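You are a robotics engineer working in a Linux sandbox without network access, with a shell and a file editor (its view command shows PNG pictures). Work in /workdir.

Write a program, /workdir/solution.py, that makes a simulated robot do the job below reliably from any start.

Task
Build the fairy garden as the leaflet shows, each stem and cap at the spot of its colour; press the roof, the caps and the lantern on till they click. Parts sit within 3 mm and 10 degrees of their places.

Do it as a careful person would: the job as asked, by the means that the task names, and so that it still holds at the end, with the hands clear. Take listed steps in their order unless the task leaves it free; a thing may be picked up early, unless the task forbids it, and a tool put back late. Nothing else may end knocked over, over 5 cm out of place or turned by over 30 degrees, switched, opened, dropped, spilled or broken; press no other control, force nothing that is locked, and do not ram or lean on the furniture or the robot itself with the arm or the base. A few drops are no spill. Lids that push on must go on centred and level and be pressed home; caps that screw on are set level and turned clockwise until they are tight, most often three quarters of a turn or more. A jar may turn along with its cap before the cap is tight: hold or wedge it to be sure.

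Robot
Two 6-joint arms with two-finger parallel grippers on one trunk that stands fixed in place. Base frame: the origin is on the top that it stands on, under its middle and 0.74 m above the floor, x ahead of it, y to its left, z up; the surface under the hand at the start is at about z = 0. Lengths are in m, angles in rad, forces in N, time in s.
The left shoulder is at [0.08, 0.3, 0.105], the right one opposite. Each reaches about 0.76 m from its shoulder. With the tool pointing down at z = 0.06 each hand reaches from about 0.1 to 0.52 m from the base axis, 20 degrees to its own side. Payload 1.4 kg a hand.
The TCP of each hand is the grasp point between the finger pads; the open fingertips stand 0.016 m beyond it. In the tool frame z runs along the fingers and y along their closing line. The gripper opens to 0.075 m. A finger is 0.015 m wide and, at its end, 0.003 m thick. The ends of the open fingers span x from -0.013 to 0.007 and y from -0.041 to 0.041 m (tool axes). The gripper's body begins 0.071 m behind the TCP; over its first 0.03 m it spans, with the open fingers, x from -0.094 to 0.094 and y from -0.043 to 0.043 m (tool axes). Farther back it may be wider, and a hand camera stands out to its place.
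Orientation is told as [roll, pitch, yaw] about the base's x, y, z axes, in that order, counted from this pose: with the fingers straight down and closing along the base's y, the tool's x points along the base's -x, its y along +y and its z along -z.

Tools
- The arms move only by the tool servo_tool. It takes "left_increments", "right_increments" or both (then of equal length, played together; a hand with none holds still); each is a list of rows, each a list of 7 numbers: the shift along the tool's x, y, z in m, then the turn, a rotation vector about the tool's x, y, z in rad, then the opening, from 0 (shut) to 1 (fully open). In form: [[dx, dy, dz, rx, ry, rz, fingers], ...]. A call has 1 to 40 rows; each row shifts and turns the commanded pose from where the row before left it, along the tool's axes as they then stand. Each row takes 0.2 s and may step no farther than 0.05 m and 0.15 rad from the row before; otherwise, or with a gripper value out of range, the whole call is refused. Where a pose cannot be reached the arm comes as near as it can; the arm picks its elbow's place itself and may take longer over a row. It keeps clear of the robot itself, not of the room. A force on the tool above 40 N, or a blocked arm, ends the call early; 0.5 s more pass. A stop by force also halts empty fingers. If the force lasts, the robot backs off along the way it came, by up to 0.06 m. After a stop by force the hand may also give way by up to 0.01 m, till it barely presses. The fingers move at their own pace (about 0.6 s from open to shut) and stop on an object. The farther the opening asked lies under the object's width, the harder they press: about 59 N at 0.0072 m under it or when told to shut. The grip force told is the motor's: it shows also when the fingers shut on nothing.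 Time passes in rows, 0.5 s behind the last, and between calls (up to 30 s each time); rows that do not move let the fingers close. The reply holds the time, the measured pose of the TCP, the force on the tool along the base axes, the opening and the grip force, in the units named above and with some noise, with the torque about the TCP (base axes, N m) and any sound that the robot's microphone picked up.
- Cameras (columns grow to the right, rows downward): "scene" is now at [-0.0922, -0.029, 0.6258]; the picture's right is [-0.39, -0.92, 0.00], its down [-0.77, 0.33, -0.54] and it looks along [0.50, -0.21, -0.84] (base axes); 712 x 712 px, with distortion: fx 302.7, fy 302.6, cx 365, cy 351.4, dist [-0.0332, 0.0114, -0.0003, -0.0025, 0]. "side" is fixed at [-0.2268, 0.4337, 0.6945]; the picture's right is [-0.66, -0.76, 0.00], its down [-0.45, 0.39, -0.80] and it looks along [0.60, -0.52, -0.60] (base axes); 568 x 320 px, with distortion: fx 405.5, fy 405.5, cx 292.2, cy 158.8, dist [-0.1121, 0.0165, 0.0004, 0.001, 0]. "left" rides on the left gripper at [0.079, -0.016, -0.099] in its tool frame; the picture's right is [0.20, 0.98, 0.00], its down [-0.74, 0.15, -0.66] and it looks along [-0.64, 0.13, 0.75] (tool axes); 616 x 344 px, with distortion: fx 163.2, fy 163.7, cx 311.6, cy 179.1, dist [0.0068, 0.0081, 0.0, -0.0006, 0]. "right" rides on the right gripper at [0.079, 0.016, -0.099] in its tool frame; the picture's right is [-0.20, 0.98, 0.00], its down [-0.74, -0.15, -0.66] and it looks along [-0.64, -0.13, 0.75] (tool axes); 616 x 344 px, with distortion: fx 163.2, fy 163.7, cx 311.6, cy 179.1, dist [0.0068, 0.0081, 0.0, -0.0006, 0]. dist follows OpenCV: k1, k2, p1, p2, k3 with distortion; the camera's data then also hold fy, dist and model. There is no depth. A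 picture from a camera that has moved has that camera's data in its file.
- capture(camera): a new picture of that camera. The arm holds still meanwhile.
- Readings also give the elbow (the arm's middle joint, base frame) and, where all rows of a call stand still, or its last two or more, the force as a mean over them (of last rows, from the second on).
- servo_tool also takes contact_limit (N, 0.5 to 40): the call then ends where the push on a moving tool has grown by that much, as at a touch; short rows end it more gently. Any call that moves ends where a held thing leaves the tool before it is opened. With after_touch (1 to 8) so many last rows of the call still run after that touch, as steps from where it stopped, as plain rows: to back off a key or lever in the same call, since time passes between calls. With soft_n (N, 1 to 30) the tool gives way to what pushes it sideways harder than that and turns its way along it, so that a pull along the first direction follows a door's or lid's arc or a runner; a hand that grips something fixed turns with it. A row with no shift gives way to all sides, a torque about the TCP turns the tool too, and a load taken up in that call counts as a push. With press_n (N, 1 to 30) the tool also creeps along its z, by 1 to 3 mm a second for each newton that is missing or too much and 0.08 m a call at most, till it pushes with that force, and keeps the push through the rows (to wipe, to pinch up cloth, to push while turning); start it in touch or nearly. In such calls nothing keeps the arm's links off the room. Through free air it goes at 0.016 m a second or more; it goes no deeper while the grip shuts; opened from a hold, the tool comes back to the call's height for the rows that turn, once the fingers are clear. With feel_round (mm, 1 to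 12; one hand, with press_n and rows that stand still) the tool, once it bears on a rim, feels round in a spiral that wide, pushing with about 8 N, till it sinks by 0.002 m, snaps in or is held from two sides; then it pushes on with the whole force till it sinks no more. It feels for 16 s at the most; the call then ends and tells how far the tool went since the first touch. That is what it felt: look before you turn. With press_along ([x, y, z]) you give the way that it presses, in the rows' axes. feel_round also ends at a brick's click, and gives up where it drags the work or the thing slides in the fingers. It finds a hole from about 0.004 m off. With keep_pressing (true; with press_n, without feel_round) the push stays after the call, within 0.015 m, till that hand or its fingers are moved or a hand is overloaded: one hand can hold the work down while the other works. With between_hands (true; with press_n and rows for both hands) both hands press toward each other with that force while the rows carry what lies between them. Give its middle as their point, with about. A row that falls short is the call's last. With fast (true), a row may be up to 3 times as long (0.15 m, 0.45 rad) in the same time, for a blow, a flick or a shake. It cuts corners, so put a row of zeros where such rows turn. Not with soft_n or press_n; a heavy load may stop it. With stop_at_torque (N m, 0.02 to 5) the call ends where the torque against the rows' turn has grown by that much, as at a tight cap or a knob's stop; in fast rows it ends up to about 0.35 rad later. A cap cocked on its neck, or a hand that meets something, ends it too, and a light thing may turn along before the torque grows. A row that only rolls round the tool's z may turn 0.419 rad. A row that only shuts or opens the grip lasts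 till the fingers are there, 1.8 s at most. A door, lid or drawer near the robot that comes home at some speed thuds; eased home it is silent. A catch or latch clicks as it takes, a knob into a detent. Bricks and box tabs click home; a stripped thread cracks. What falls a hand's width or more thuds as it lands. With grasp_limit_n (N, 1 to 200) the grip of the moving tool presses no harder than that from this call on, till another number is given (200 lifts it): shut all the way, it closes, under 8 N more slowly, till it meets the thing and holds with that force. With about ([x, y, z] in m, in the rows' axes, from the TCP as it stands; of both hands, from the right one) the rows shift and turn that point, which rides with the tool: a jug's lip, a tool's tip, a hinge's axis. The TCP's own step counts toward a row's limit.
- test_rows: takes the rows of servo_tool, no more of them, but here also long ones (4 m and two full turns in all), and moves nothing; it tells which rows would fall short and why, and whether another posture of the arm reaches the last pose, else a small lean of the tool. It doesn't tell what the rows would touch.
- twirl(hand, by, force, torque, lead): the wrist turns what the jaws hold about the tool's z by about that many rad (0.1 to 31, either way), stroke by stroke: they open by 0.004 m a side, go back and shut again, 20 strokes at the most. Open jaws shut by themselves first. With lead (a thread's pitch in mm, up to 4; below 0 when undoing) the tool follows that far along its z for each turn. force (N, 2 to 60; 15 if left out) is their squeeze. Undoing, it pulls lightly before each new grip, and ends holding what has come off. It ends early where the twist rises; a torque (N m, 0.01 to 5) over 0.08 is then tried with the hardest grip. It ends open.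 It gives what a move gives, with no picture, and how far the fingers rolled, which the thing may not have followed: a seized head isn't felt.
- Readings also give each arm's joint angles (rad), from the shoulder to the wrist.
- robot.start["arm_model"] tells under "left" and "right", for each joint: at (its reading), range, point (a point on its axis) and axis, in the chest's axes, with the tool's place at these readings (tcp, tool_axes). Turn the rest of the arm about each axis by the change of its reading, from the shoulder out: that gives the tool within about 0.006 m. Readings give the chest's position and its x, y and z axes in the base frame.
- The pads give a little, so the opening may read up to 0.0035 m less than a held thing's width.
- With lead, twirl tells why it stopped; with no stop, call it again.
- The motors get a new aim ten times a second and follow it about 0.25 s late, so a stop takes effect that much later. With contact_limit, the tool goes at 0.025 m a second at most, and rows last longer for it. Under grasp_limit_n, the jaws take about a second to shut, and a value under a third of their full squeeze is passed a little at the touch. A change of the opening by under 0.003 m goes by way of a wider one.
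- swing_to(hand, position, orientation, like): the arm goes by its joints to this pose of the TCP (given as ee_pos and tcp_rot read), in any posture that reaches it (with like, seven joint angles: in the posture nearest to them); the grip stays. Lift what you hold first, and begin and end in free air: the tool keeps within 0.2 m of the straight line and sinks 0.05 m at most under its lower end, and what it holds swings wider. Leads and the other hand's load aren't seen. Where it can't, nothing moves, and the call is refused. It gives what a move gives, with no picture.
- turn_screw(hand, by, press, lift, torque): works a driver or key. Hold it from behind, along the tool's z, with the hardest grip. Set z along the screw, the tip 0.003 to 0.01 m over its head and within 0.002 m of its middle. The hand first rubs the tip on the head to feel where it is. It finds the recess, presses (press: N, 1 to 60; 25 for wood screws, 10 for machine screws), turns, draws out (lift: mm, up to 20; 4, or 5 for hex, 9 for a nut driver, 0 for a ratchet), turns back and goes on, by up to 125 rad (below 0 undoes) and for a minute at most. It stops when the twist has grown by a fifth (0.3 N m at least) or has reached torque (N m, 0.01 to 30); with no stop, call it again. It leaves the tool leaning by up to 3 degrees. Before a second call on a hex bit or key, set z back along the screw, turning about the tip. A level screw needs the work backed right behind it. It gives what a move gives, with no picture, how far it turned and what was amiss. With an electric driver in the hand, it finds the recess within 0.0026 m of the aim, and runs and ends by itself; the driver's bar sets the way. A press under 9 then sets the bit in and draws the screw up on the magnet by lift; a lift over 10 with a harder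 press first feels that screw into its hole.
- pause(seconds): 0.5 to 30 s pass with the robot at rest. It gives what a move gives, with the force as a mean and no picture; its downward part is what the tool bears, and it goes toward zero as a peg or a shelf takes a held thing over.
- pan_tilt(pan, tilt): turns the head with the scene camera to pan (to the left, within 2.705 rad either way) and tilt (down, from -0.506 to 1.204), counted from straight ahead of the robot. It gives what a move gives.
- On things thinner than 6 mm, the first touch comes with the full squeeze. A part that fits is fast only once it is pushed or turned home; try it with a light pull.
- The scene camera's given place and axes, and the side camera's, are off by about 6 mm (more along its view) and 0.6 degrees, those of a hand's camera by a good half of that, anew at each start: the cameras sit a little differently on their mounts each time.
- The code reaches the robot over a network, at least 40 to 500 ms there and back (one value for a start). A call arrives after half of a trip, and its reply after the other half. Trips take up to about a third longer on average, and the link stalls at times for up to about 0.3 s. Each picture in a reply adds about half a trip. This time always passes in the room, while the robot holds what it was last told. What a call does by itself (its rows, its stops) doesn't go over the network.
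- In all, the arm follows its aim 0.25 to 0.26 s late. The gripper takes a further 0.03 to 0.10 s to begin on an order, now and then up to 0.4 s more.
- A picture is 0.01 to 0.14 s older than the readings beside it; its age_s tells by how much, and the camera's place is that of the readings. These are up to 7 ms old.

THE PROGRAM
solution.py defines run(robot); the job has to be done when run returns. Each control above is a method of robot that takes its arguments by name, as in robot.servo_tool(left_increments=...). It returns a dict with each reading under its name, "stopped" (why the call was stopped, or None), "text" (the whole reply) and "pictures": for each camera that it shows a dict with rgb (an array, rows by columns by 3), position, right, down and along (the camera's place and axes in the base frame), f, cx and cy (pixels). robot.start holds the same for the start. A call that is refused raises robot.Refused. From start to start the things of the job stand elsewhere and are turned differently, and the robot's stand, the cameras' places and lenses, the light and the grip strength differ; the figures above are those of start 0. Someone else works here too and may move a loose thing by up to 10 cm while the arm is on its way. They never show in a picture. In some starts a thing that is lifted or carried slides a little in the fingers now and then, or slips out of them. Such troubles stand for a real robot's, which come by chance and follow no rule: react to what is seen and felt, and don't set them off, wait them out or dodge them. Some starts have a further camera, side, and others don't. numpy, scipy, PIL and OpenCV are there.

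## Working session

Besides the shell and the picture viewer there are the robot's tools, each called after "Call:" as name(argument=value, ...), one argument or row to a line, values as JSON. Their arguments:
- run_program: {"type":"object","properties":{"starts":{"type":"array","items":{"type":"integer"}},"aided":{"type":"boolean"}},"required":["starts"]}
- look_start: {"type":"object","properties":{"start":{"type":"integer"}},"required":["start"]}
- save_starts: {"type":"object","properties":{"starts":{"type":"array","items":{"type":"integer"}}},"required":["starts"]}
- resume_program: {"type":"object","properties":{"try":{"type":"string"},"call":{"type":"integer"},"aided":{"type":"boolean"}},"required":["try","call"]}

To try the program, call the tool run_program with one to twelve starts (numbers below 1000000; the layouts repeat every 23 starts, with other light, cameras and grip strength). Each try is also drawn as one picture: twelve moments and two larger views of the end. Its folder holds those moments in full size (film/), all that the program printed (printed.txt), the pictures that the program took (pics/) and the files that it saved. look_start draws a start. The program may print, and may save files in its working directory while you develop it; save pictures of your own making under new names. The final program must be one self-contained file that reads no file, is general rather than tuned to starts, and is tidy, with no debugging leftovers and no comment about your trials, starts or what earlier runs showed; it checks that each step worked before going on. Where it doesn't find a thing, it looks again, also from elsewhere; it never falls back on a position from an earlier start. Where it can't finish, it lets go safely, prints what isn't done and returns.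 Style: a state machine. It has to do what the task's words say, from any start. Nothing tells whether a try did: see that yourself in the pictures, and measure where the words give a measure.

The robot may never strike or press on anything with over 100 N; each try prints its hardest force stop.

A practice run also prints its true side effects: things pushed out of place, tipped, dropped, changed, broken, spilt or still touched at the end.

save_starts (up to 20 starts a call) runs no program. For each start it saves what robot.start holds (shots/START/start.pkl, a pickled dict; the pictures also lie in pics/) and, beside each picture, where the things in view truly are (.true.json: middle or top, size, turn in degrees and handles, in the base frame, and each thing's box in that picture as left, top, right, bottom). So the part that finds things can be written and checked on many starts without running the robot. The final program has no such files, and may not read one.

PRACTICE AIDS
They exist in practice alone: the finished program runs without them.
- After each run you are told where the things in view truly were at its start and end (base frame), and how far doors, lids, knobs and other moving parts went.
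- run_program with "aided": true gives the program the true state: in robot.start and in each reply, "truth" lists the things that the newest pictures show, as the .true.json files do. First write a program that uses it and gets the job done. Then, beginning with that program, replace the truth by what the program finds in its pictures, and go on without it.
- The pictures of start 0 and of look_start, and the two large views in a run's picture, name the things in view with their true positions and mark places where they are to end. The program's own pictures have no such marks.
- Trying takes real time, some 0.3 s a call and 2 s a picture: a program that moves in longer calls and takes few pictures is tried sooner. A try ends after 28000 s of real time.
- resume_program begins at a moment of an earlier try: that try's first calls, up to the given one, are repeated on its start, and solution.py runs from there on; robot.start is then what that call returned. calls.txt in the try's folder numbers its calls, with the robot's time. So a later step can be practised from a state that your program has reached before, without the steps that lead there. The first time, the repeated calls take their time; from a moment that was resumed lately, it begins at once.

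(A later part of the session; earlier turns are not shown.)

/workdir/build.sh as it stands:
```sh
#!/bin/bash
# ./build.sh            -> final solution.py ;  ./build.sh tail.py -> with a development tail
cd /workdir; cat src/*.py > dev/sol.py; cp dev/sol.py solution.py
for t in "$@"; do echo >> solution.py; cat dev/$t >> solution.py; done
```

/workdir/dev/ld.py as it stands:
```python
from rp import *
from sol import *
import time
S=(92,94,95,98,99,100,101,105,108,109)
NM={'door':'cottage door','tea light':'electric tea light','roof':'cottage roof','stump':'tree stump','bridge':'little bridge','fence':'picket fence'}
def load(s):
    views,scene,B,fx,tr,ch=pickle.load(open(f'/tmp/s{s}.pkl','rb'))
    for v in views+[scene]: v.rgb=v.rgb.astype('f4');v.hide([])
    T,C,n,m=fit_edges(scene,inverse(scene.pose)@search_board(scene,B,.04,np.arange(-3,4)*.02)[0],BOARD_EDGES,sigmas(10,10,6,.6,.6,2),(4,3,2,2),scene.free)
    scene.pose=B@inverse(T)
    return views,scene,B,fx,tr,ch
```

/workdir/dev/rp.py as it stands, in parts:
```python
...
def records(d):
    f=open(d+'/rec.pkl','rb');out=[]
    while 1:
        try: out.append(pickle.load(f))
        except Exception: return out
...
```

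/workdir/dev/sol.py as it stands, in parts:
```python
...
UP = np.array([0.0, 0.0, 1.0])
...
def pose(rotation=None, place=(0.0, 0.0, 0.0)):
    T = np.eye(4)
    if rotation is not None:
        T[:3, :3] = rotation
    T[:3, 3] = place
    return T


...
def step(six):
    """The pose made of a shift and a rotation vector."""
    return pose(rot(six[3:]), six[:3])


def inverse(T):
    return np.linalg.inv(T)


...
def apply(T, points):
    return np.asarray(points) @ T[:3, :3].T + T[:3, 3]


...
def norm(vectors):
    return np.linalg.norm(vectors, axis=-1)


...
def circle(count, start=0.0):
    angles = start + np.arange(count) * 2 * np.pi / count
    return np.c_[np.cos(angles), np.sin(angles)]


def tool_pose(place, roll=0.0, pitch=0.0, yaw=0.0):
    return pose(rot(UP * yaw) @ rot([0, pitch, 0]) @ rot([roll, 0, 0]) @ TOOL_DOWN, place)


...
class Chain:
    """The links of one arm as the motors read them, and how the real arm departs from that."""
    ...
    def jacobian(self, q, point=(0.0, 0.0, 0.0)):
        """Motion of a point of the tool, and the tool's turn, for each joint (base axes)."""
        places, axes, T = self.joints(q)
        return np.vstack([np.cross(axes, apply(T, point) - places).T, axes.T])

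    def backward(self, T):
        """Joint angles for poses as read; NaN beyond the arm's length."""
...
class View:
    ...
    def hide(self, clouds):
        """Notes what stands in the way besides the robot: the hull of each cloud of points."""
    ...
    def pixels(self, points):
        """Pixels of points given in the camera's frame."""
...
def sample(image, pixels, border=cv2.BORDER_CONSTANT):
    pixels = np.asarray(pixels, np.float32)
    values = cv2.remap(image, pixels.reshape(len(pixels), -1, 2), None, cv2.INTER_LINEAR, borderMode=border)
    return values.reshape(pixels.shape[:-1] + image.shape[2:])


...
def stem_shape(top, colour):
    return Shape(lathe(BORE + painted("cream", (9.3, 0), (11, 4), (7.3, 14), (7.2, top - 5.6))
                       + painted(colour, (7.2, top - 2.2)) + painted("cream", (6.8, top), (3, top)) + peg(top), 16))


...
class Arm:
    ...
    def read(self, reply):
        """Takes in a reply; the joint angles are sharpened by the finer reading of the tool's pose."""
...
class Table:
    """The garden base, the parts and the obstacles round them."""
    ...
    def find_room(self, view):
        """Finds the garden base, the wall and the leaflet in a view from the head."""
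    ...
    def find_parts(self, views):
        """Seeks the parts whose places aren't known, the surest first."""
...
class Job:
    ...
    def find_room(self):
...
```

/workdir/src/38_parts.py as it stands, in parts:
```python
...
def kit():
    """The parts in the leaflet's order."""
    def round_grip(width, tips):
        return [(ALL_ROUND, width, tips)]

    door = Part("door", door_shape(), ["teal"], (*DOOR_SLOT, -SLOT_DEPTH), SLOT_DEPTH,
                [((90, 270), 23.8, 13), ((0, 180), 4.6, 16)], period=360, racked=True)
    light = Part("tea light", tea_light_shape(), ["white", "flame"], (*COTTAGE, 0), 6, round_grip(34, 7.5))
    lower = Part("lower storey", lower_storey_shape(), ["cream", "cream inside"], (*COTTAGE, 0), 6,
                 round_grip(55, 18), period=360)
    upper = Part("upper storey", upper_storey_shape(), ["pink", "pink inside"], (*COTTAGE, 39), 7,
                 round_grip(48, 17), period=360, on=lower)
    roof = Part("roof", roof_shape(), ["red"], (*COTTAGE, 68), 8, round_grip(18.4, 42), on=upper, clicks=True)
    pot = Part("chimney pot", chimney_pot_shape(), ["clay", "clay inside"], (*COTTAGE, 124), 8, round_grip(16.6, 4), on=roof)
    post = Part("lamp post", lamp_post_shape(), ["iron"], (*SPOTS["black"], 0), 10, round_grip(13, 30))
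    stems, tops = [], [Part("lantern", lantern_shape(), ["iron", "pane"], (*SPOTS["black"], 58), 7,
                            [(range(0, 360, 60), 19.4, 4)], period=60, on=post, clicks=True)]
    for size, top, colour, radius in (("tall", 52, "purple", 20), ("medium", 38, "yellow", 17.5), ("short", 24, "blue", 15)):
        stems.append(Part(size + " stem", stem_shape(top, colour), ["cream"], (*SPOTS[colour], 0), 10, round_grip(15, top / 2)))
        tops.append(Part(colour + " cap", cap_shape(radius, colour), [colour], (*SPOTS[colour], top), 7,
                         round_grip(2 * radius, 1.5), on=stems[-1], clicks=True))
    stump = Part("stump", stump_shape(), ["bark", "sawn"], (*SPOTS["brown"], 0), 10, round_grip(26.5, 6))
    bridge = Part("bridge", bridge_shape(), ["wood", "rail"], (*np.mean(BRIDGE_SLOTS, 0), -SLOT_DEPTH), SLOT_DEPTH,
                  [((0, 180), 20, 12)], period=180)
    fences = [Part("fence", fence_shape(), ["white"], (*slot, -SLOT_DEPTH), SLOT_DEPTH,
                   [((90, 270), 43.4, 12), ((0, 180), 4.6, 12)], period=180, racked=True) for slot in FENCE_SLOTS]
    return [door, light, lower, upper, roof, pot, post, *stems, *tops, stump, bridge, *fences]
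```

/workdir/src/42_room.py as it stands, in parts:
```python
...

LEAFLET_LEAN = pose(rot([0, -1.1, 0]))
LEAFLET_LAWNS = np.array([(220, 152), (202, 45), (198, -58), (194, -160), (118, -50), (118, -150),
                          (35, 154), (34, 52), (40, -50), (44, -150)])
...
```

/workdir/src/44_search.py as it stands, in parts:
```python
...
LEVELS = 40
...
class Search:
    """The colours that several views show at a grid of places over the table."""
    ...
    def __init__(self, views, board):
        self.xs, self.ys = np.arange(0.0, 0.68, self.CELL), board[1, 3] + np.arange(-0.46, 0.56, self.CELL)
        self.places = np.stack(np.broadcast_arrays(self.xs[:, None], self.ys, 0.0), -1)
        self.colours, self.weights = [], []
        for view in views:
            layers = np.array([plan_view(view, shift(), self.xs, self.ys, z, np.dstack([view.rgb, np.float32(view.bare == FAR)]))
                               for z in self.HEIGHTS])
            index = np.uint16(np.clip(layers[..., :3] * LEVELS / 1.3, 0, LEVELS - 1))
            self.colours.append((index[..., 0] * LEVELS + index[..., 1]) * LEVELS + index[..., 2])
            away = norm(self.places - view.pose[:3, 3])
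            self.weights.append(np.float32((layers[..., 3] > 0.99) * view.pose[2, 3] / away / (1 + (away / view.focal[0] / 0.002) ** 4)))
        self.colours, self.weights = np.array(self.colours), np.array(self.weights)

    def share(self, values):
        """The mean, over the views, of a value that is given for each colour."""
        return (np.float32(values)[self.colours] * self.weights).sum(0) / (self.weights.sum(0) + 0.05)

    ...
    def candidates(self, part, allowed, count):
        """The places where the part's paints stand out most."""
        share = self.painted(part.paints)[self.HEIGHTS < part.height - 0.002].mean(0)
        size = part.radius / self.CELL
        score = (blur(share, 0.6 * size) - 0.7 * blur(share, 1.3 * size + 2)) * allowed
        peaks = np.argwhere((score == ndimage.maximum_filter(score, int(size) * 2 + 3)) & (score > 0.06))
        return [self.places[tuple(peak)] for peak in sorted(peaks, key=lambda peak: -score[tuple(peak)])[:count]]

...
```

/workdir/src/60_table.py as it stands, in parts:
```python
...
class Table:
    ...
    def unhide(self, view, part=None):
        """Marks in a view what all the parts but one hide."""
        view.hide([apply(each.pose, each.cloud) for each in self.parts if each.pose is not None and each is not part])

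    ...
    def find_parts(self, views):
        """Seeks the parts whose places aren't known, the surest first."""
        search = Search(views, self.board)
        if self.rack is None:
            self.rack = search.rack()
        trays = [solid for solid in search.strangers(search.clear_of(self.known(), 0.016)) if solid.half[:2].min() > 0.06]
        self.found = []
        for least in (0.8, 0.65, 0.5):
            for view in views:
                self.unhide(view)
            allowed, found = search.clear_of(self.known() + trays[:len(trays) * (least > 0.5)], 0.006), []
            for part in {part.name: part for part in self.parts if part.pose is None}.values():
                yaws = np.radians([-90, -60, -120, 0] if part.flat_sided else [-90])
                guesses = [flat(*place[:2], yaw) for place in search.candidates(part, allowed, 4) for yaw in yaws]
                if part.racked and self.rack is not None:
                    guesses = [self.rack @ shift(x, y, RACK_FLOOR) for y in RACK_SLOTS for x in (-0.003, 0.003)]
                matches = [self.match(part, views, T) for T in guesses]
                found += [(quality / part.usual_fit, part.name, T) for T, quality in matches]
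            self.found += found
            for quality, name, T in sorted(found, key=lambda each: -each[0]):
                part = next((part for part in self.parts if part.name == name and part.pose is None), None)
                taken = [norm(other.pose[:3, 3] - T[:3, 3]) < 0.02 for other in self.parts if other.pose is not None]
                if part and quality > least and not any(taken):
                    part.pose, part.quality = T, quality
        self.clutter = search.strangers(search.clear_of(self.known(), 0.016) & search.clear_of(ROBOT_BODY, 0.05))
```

View /workdir/dev/a.png

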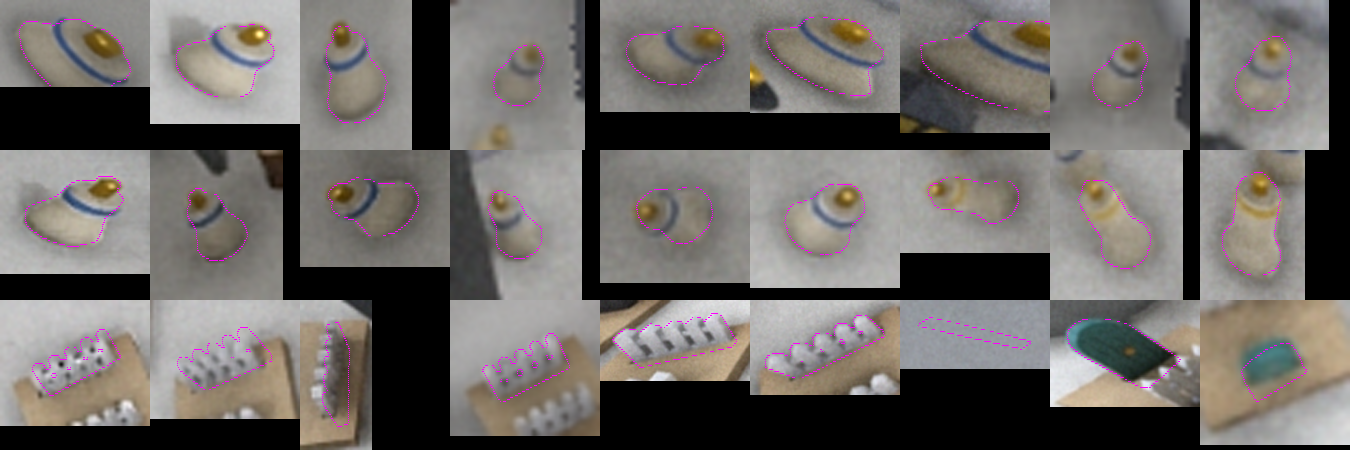

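```bash
cd /workdir && python - <<'E'
p='src/44_search.py';s=open(p).read()
a=s.index('        self.colours, self.weights = [], []');b=s.index('    def share')
s=s[:a]+'''        self.views, self.pixels, self.colours = views, [], []
        for view in views:
            points = apply(inverse(view.pose), self.places + self.HEIGHTS[:, None, None, None] * UP)
            self.pixels.append(np.float32(np.where(points[..., 2:] > 0.02, view.pixels(points), -9)))
            index = np.uint16(np.clip([sample(view.rgb * (LEVELS / 1.3), pixels) for pixels in self.pixels[-1]], 0, LEVELS - 1))
            self.colours.append((index[..., 0] * LEVELS + index[..., 1]) * LEVELS + index[..., 2])
        self.colours = np.array(self.colours)
        self.weigh()

    def weigh(self):
        """Lets each view count where it is near, looks down steeply and shows no known thing."""
        weights = []
        for view, layers in zip(self.views, self.pixels):
            away = norm(self.places - view.pose[:3, 3])
            free = np.array([sample(view.free, pixels) for pixels in layers]) > 0.99
            weights.append(free * np.float32(view.pose[2, 3] / away / (1 + (away / view.focal[0] / 0.002) ** 4)))
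        self.weights = np.array(weights)

'''+s[b:]
open(p,'w').write(s)
p='src/38_parts.py';s=open(p).read()
s=s.replace('stem_shape(top, colour), ["cream"],','stem_shape(top, colour), ["cream", "brass"],');open(p,'w').write(s)
p='src/60_table.py';s=open(p).read()
s=s.replace('''                self.unhide(view)
            allowed''','''                self.unhide(view)
            search.weigh()
            allowed''')
s=s.replace('''        view.hide([apply(each.pose, each.cloud) for each in self.parts if each.pose is not None and each is not part])''','''        view.hide([apply(each.pose, each.cloud) for each in self.parts if each.pose is not None and each is not part] + POST)''')
s=s.replace("search.candidates(part, allowed, 4)","search.candidates(part, allowed, count)").replace("for least in (0.8, 0.65, 0.5):","for least, count in ((0.8, 3), (0.65, 6), (0.5, 10)):")
s=s.replace("        search = Search(views, self.board)\n","        for view in views:\n            self.unhide(view)\n        search = Search(views, self.board)\n")
open(p,'w').write(s)
p='src/42_room.py';s=open(p).read()
s=s.replace("\nLEAFLET_LEAN =","POST = [np.c_[0.03 * circle(16), z + np.arange(16) % 2 * 0.05] for z in np.arange(0, 0.3, 0.04)]\n\nLEAFLET_LEAN =");open(p,'w').write(s)
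E
./build.sh; cd dev; export OMP_NUM_THREADS=1 OPENBLAS_NUM_THREADS=1; python t8.py
```

```text
92 5.0 53 door 85/-10 tea  92/17 lowe 102/20 uppe 101/43 roof 106/-94 chim 89/54 lamp 92/9 tall 103/42 medi 93/42 shor 95/56 lant 77/56 purp 114/7 yell 97/26 blue 78/-21 stum 104/56 brid 102/43 fenc 101/-155 fenc 101/-113 fenc 100/-247 
94 5.5 48 door 106/-13 tea  111/26 lowe 103/14 uppe 104/14 roof 114/-31 chim 92/43 lamp 106/-56 tall 92/36 medi 98/36 shor 107/70 lant 95/70 purp 116/-18 yell 110/24 blue 83/-5 stum 97/54 brid 82/47 fenc 117/-195 fenc 81/-214 fenc 80/-234 
95 5.6 50 door 82/2 tea  107/54 lowe 111/40 uppe 102/29 roof 100/-4 chim 99/60 lamp 102/57 tall 92/44 medi 71/44 **short stem NONE** lant 108/57 purp 117/-2 yell 106/31 blue 93/-1 stum 105/67 brid 96/67 fenc 124/-99 fenc 119/-138 fenc 114/-305 
98 5.3 36 door 105/26 tea  98/50 lowe 85/52 uppe 99/52 roof 102/-65 chim 105/12 lamp 86/71 tall 96/34 medi 94/47 shor 108/47 lant 90/71 purp 114/-35 yell 102/33 blue 95/-34 stum 101/64 brid 105/61 fenc 108/-116 fenc 101/-137 fenc 94/-150 
99 6.3 46 door 115/-6 tea  81/65 lowe 79/22 uppe 95/22 roof 107/-28 chim 94/59 lamp 98/57 tall 103/46 medi 74/46 shor 92/29 lant 80/57 purp 117/-18 yell 107/1 blue 92/-18 stum 95/40 brid 102/40 fenc 94/-126 fenc 92/-112 fenc 75/-109 
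100 6.7 35 door 117/63 tea  82/65 lowe 92/21 uppe 98/37 roof 106/-22 chim 88/49 lamp 90/48 tall 107/66 medi 101/66 shor 118/32 lant 92/48 purp 112/-66 yell 110/16 blue 96/-2 stum 99/55 brid 78/37 fenc 97/-67 fenc 85/-97 fenc 95/15 
101 5.8 38 door 119/19 tea  87/22 lowe 73/34 uppe 96/34 roof 103/-39 chim 103/54 lamp 97/73 tall 103/50 medi 94/50 shor 103/56 lant 88/73 purp 111/-44 yell 102/1 blue 90/6 stum 101/46 brid 102/45 fenc 102/-200 fenc 97/-195 fenc 76/-210 
105 6.4 58 door 56/34 tea  101/13 lowe 97/43 uppe 106/43 roof 103/-9 chim 94/38 lamp 98/62 tall 85/54 medi 111/54 shor 81/60 lant 95/62 purp 115/-64 yell 103/10 blue 93/-44 stum 104/52 brid 97/40 fenc 113/-136 fenc 108/-142 fenc 65/-256 **8mm** 
108 5.8 47 door 115/21 tea  100/9 lowe 112/30 uppe 108/30 roof 108/-20 chim 103/58 lamp 103/63 tall 90/29 medi 107/34 **short stem NONE** lant 90/63 purp 110/-58 yell 106/17 blue 87/-37 stum 94/52 brid 97/39 fenc 98/-136 fenc 92/-207 **fence NONE** 
109 5.9 52 door 67/-20 tea  110/16 lowe 86/5 uppe 92/17 roof 106/-50 chim 106/49 lamp 103/10 tall 115/72 medi 97/72 shor 84/56 lant 80/38 purp 105/-17 yell 101/21 blue 86/-4 stum 97/55 brid 86/25 fenc 129/-227 fenc 93/-127 **fence NONE** 
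```

```bash
cd /workdir/dev; export OMP_NUM_THREADS=1 OPENBLAS_NUM_THREADS=1; cat > t10.py <<'E'
from ld import *
for s in (95,108,109):
    views,scene,B,fx,tr,ch=load(s);Tb=Table();Tb.find_room(scene);Tb.board=B
    m=Tb.match
    def spy(p,views,T):
        r=m(p,views,T);x=[x for x in tr if x['name']==NM.get(p.name,p.name)]
        if p.name in('short stem','fence') and norm(T[:2,3]-x[-1]['centre'][:2])<.025: print(s,p.name,((T[:2,3]-x[-1]['centre'][:2])*1000).round(),((r[0][:2,3]-x[-1]['centre'][:2])*1000).round(),round(r[1],2))
        return r
    Tb.match=spy;Tb.find_parts(views+[scene])
E
python t10.py
```

```text
95 fence [3. 4.] [5. 0.] 0.57
95 fence [ 3. -2.] [5. 0.] 0.57
95 short stem [-3.  8.] [-1.  5.] 0.15
95 short stem [-3.  8.] [-1.  5.] 0.15
108 fence [-3. -4.] [-4. -3.] 0.25
108 fence [ -3. -10.] [-4. -3.] 0.24
108 short stem [1. 6.] [2. 4.] 0.04
108 fence [-3. -4.] [-4. -3.] 0.25
108 fence [ -3. -10.] [-4. -3.] 0.24
108 short stem [1. 6.] [2. 4.] 0.04
108 fence [-3. -4.] [-4. -3.] 0.25
108 fence [ -3. -10.] [-4. -3.] 0.24
109 fence [-10.  -2.] [-12.  -5.] 0.12
109 fence [-10.  -8.] [-7. -5.] 0.17
109 short stem [1. 7.] [3. 2.] 0.43
109 fence [-10.  -2.] [-12.  -5.] 0.12
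109 fence [-10.  -8.] [-7. -5.] 0.18
109 fence [-10.  -2.] [-12.  -5.] 0.12
109 fence [-10.  -8.] [-7. -5.] 0.18
```

```bash
cd /workdir/dev; export OMP_NUM_THREADS=1 OPENBLAS_NUM_THREADS=1; cat >> rp.py <<'E'
def trace(d,side='right'):
    """per motion call: n, name, options, aims (joint), q before, reply"""
    rec=records(d);ch=sol.Chain(side,rec[0][3]['arm_model'][side]['range']);out=[];T=None;q0=None
    for n,nm,kw,r in rec:
        if side+'_joint angles' not in r: continue
        q=np.delete(r[side+'_joint angles'],2)
        if nm=='swing_to' and kw['hand']==side: T=sol.tool_pose(kw['position'],*kw['orientation'])
        if nm=='servo_tool' and side+'_increments' in kw:
            A=[]
            for row in kw[side+'_increments']: T=T@sol.step(np.array(row[:6]));A.append(ch.backward(T))
            out.append(dict(n=n,kw=kw,aims=np.array(A),q0=q0,q=q,r=r,tau=ch.jacobian(q).T@np.r_[r[side+'_contact_force'],r[side+'_moment']]))
        q0=q
    return out,ch
E
python - <<'E'
from rp import *
for s in(92,94,99,105):
    o,ch=trace(f'../runs/012_start{s}');D=np.array([e['q']-e['aims'][-1] for e in o]);Tq=np.array([e['tau'] for e in o])
    print(s,[(np.polyfit(D[:,j],Tq[:,j],1).round(2),np.corrcoef(D[:,j],Tq[:,j])[0,1].round(2)) for j in range(6)],D.std(0)*1000)
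print(o[-1]['r']['text']);print(o[-1]['r'].keys())
E
```

```text
92 [(array([19.01, -0.14]), np.float64(0.38)), (array([-6.36,  0.26]), np.float64(-0.07)), (array([94.6 ,  0.28]), np.float64(0.83)), (array([-32.13,   0.36]), np.float64(-0.44)), (array([2.39, 0.02]), np.float64(0.16)), (array([8.53, 0.03]), np.float64(0.53))] [3.5806 6.2851 9.3894 9.0256 9.2488 7.3725]
94 [(array([12.6 ,  0.01]), np.float64(0.26)), (array([12.14,  0.24]), np.float64(0.13)), (array([82.66,  0.09]), np.float64(0.89)), (array([-34.06,   0.42]), np.float64(-0.62)), (array([-6.17,  0.02]), np.float64(-0.12)), (array([7.6, 0. ]), np.float64(0.57))] [ 5.4254  5.2387 11.2196 10.025   3.5313  7.3035]
99 [(array([ 6.05, -0.13]), np.float64(0.12)), (array([-10.94,   0.04]), np.float64(-0.19)), (array([101.55,   0.01]), np.float64(0.79)), (array([-46.25,  -0.06]), np.float64(-0.45)), (array([-19.32,   0.12]), np.float64(-0.55)), (array([ 8.81, -0.03]), np.float64(0.5))] [4.6835 7.9319 7.6882 6.5719 5.5976 6.1663]
105 [(array([43.37,  0.06]), np.float64(0.58)), (array([-16.31,   0.1 ]), np.float64(-0.32)), (array([67.2 , -0.19]), np.float64(0.7)), (array([-37.4 ,   0.11]), np.float64(-0.48)), (array([-6.37,  0.01]), np.float64(-0.21)), (array([ 6.36, -0.03]), np.float64(0.46))] [ 4.6022  9.5299 10.2927  9.1602  6.0788  7.6877]
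clock: 68.5
left_ee_pos: [0.1503, 0.4435, 0.1883]
left_tcp_rot: [0.012, -0.359, 1.0]
left_contact_force: [0.9, -0.4, 0.0]
left_moment: [0.05, 0.05, 0.0]
left_opening: 0.0751
left_grasp_force: 0.1
left_joint angles: [-0.995, -0.508, 0.0, 1.941, 1.347, 1.585, 0.005]
left_elbow: [0.0009, 0.2091, 0.3362]
right_ee_pos: [0.3653, -0.1551, 0.1254]
right_tcp_rot: [-0.18, 0.138, 1.641]
right_contact_force: [-0.3, -0.2, -0.6]
right_moment: [0.05, 0.01, -0.02]
right_opening: 0.0751
right_grasp_force: 0.1
right_joint angles: [0.656, 0.246, 0.0, 1.588, 1.232, 1.784, -1.005]
right_elbow: [0.127, -0.2481, 0.3611]
right joints allow a turn about the tool's z of: [3.142, -1.047]
chest position: [-0.0001, -0.0, 0.1051]
chest axes: [[1.0, 0.0, 0.0], [0.0, 1.0, 0.0], [0.0, 0.0, 1.0]]
head pan, tilt: [-0.627, 1.103]
dict_keys(['stopped', 'text', 'clock', 'left_ee_pos', 'left_tcp_rot', 'left_contact_force', 'left_moment', 'left_opening', 'left_grasp_force', 'left_joint angles', 'left_elbow', 'right_ee_pos', 'right_tcp_rot', 'right_contact_force', 'right_moment', 'right_opening', 'right_grasp_force', 'right_joint angles', 'right_elbow', "right joints allow a turn about the tool's z of", 'chest position', 'chest axes', 'head pan, tilt', 'truth', 'pictures'])
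```

```bash
cd /workdir; ls -la . src dev; wc -l src/*
```

```text
.:
total 112
drwxr-xr-x  8 agent agent  4096 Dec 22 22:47 .
drwxr-xr-x 22 root  root   4096 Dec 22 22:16 ..
-rwxr-xr-x  1 agent agent   243 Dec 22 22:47 build.sh
drwxr-xr-x  3 agent agent  4096 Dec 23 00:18 dev
drwxr-xr-x  2 agent agent  4096 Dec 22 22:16 pics
drwxr-xr-x 27 agent agent  4096 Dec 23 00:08 runs
drwxr-xr-x 25 agent agent  4096 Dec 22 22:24 shots
-rw-r--r--  1 agent agent 72157 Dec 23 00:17 solution.py
drwxr-xr-x  2 agent agent  4096 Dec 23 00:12 src
drwxr-xr-x  3 agent agent  4096 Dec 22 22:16 start0

dev:
total 515132
drwxr-xr-x 3 agent agent      4096 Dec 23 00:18 .
drwxr-xr-x 8 agent agent      4096 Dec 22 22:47 ..
drwxr-xr-x 2 agent agent      4096 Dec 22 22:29 __pycache__
-rw-r--r-- 1 agent agent   2652130 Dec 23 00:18 a.png
-rw-r--r-- 1 agent agent      2594 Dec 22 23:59 an11.py
-rw-r--r-- 1 agent agent      1469 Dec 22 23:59 an11b.py
-rw-r--r-- 1 agent agent      1632 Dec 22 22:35 ba.py
-rw-r--r-- 1 agent agent   5735398 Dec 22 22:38 ba0.pkl
-rw-r--r-- 1 agent agent      4029 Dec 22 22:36 ba2.py
-rw-r--r-- 1 agent agent   5700385 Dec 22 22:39 ba3.pkl
-rw-r--r-- 1 agent agent       479 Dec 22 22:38 ba3.py
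-rw-r--r-- 1 agent agent      2588 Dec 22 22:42 bgeo.py
-rw-r--r-- 1 agent agent       942 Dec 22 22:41 cal0.pkl
-rw-r--r-- 1 agent agent       942 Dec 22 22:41 cal3.pkl
-rw-r--r-- 1 agent agent      1603 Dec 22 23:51 fing.py
-rw-r--r-- 1 agent agent      1289 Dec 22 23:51 fing2.py
-rw-r--r-- 1 agent agent       188 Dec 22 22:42 frame.pkl
-rw-r--r-- 1 agent agent      2177 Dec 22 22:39 kfit.py
-rw-r--r-- 1 agent agent      1646 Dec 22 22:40 kfit2.py
-rw-r--r-- 1 agent agent      1891 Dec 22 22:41 kfit3.py
-rw-r--r-- 1 agent agent      2490 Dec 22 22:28 kin.py
-rw-r--r-- 1 agent agent      3911 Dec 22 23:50 kit.json
-rw-r--r-- 1 agent agent      6461 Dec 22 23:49 kit0.py
-rw-r--r-- 1 agent agent       599 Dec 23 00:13 ld.py
-rw-r--r-- 1 agent agent      1086 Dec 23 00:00 leaf.py
-rw-r--r-- 1 agent agent       922 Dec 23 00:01 leaf2.py
-rw-r--r-- 1 agent agent   7645079 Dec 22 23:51 lv.pkl
-rw-r--r-- 1 agent agent   3452490 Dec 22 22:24 m0.png
-rw-r--r-- 1 agent agent   3701109 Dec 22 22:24 m1.png
-rw-r--r-- 1 agent agent   3548232 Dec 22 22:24 m2.png
-rw-r--r-- 1 agent agent   3643704 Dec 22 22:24 m3.png
-rw-r--r-- 1 agent agent       746 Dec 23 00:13 mk12.py
-rw-r--r-- 1 agent agent      1033 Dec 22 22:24 mont.py
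-rw-r--r-- 1 agent agent 163682624 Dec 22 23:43 orb19.pkl
-rw-r--r-- 1 agent agent 163682607 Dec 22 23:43 orb42.pkl
-rw-r--r-- 1 agent agent 163682624 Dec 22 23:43 orb65.pkl
-rw-r--r-- 1 agent agent      5288 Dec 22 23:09 orbit.py
-rw-r--r-- 1 agent agent       524 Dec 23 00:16 ov.py
-rw-r--r-- 1 agent agent      1093 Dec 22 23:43 prep.py
-rw-r--r-- 1 agent agent      1069 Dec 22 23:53 probe.py
-rw-r--r-- 1 agent agent      1431 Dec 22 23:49 prof.py
-rw-r--r-- 1 agent agent       850 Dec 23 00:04 rec.py
-rw-r--r-- 1 agent agent      3084 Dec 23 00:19 rp.py
-rw-r--r-- 1 agent agent      2072 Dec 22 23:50 sf2.py
-rw-r--r-- 1 agent agent      2984 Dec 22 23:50 shapefit.py
-rw-r--r-- 1 agent agent      4295 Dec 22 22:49 show.py
-rw-r--r-- 1 agent agent     72157 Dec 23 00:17 sol.py
-rw-r--r-- 1 agent agent       354 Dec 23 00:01 t1.py
-rw-r--r-- 1 agent agent       506 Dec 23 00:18 t10.py
-rw-r--r-- 1 agent agent      1004 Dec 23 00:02 t2.py
-rw-r--r-- 1 agent agent       575 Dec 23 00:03 t3.py
-rw-r--r-- 1 agent agent       373 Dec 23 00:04 t4.py
-rw-r--r-- 1 agent agent       643 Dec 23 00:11 t5.py
-rw-r--r-- 1 agent agent       547 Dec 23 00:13 t6.py
-rw-r--r-- 1 agent agent       745 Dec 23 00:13 t7.py
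-rw-r--r-- 1 agent agent      1242 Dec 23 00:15 t8.py
-rw-r--r-- 1 agent agent       781 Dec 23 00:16 t9.py
-rw-r--r-- 1 agent agent      1269 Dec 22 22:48 t_cal.py
-rw-r--r-- 1 agent agent      1456 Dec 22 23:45 t_fit.py
-rw-r--r-- 1 agent agent       899 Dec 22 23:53 t_hand.py
-rw-r--r-- 1 agent agent      1049 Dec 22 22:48 t_psf.py
-rw-r--r-- 1 agent agent       877 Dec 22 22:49 t_reg.py
-rw-r--r-- 1 agent agent      1722 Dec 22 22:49 t_reg2.py
-rw-r--r-- 1 agent agent       747 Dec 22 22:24 tab.py
-rw-r--r-- 1 agent agent     30117 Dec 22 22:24 tab.txt
-rw-r--r-- 1 agent agent      1513 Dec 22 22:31 u.py
-rw-r--r-- 1 agent agent       926 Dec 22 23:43 v1.py

src:
total 112
drwxr-xr-x 2 agent agent 4096 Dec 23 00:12 .
drwxr-xr-x 8 agent agent 4096 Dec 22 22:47 ..
-rw-r--r-- 1 agent agent 2251 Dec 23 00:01 00_head.py
-rw-r--r-- 1 agent agent 2188 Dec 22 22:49 10_board.py
-rw-r--r-- 1 agent agent 6551 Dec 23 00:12 20_chain.py
-rw-r--r-- 1 agent agent 6953 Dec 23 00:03 30_view.py
-rw-r--r-- 1 agent agent  832 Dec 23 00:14 32_paints.py
-rw-r--r-- 1 agent agent 8380 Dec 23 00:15 34_shape.py
-rw-r--r-- 1 agent agent 4352 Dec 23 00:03 36_kit.py
-rw-r--r-- 1 agent agent 4451 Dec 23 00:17 38_parts.py
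-rw-r--r-- 1 agent agent 1759 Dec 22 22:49 40_findboard.py
-rw-r--r-- 1 agent agent 3738 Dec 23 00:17 42_room.py
-rw-r--r-- 1 agent agent 4968 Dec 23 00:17 44_search.py
-rw-r--r-- 1 agent agent 6128 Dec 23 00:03 46_body.py
-rw-r--r-- 1 agent agent 7804 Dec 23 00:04 50_arm.py
-rw-r--r-- 1 agent agent 5548 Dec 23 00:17 60_table.py
-rw-r--r-- 1 agent agent 6254 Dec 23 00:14 70_job.py
   99 src/00_head.py
   48 src/10_board.py
  117 src/20_chain.py
  139 src/30_view.py
   11 src/32_paints.py
  149 src/34_shape.py
  104 src/36_kit.py
   70 src/38_parts.py
   35 src/40_findboard.py
   68 src/42_room.py
   93 src/44_search.py
  103 src/46_body.py
  157 src/50_arm.py
   99 src/60_table.py
  127 src/70_job.py
 1419 total
```

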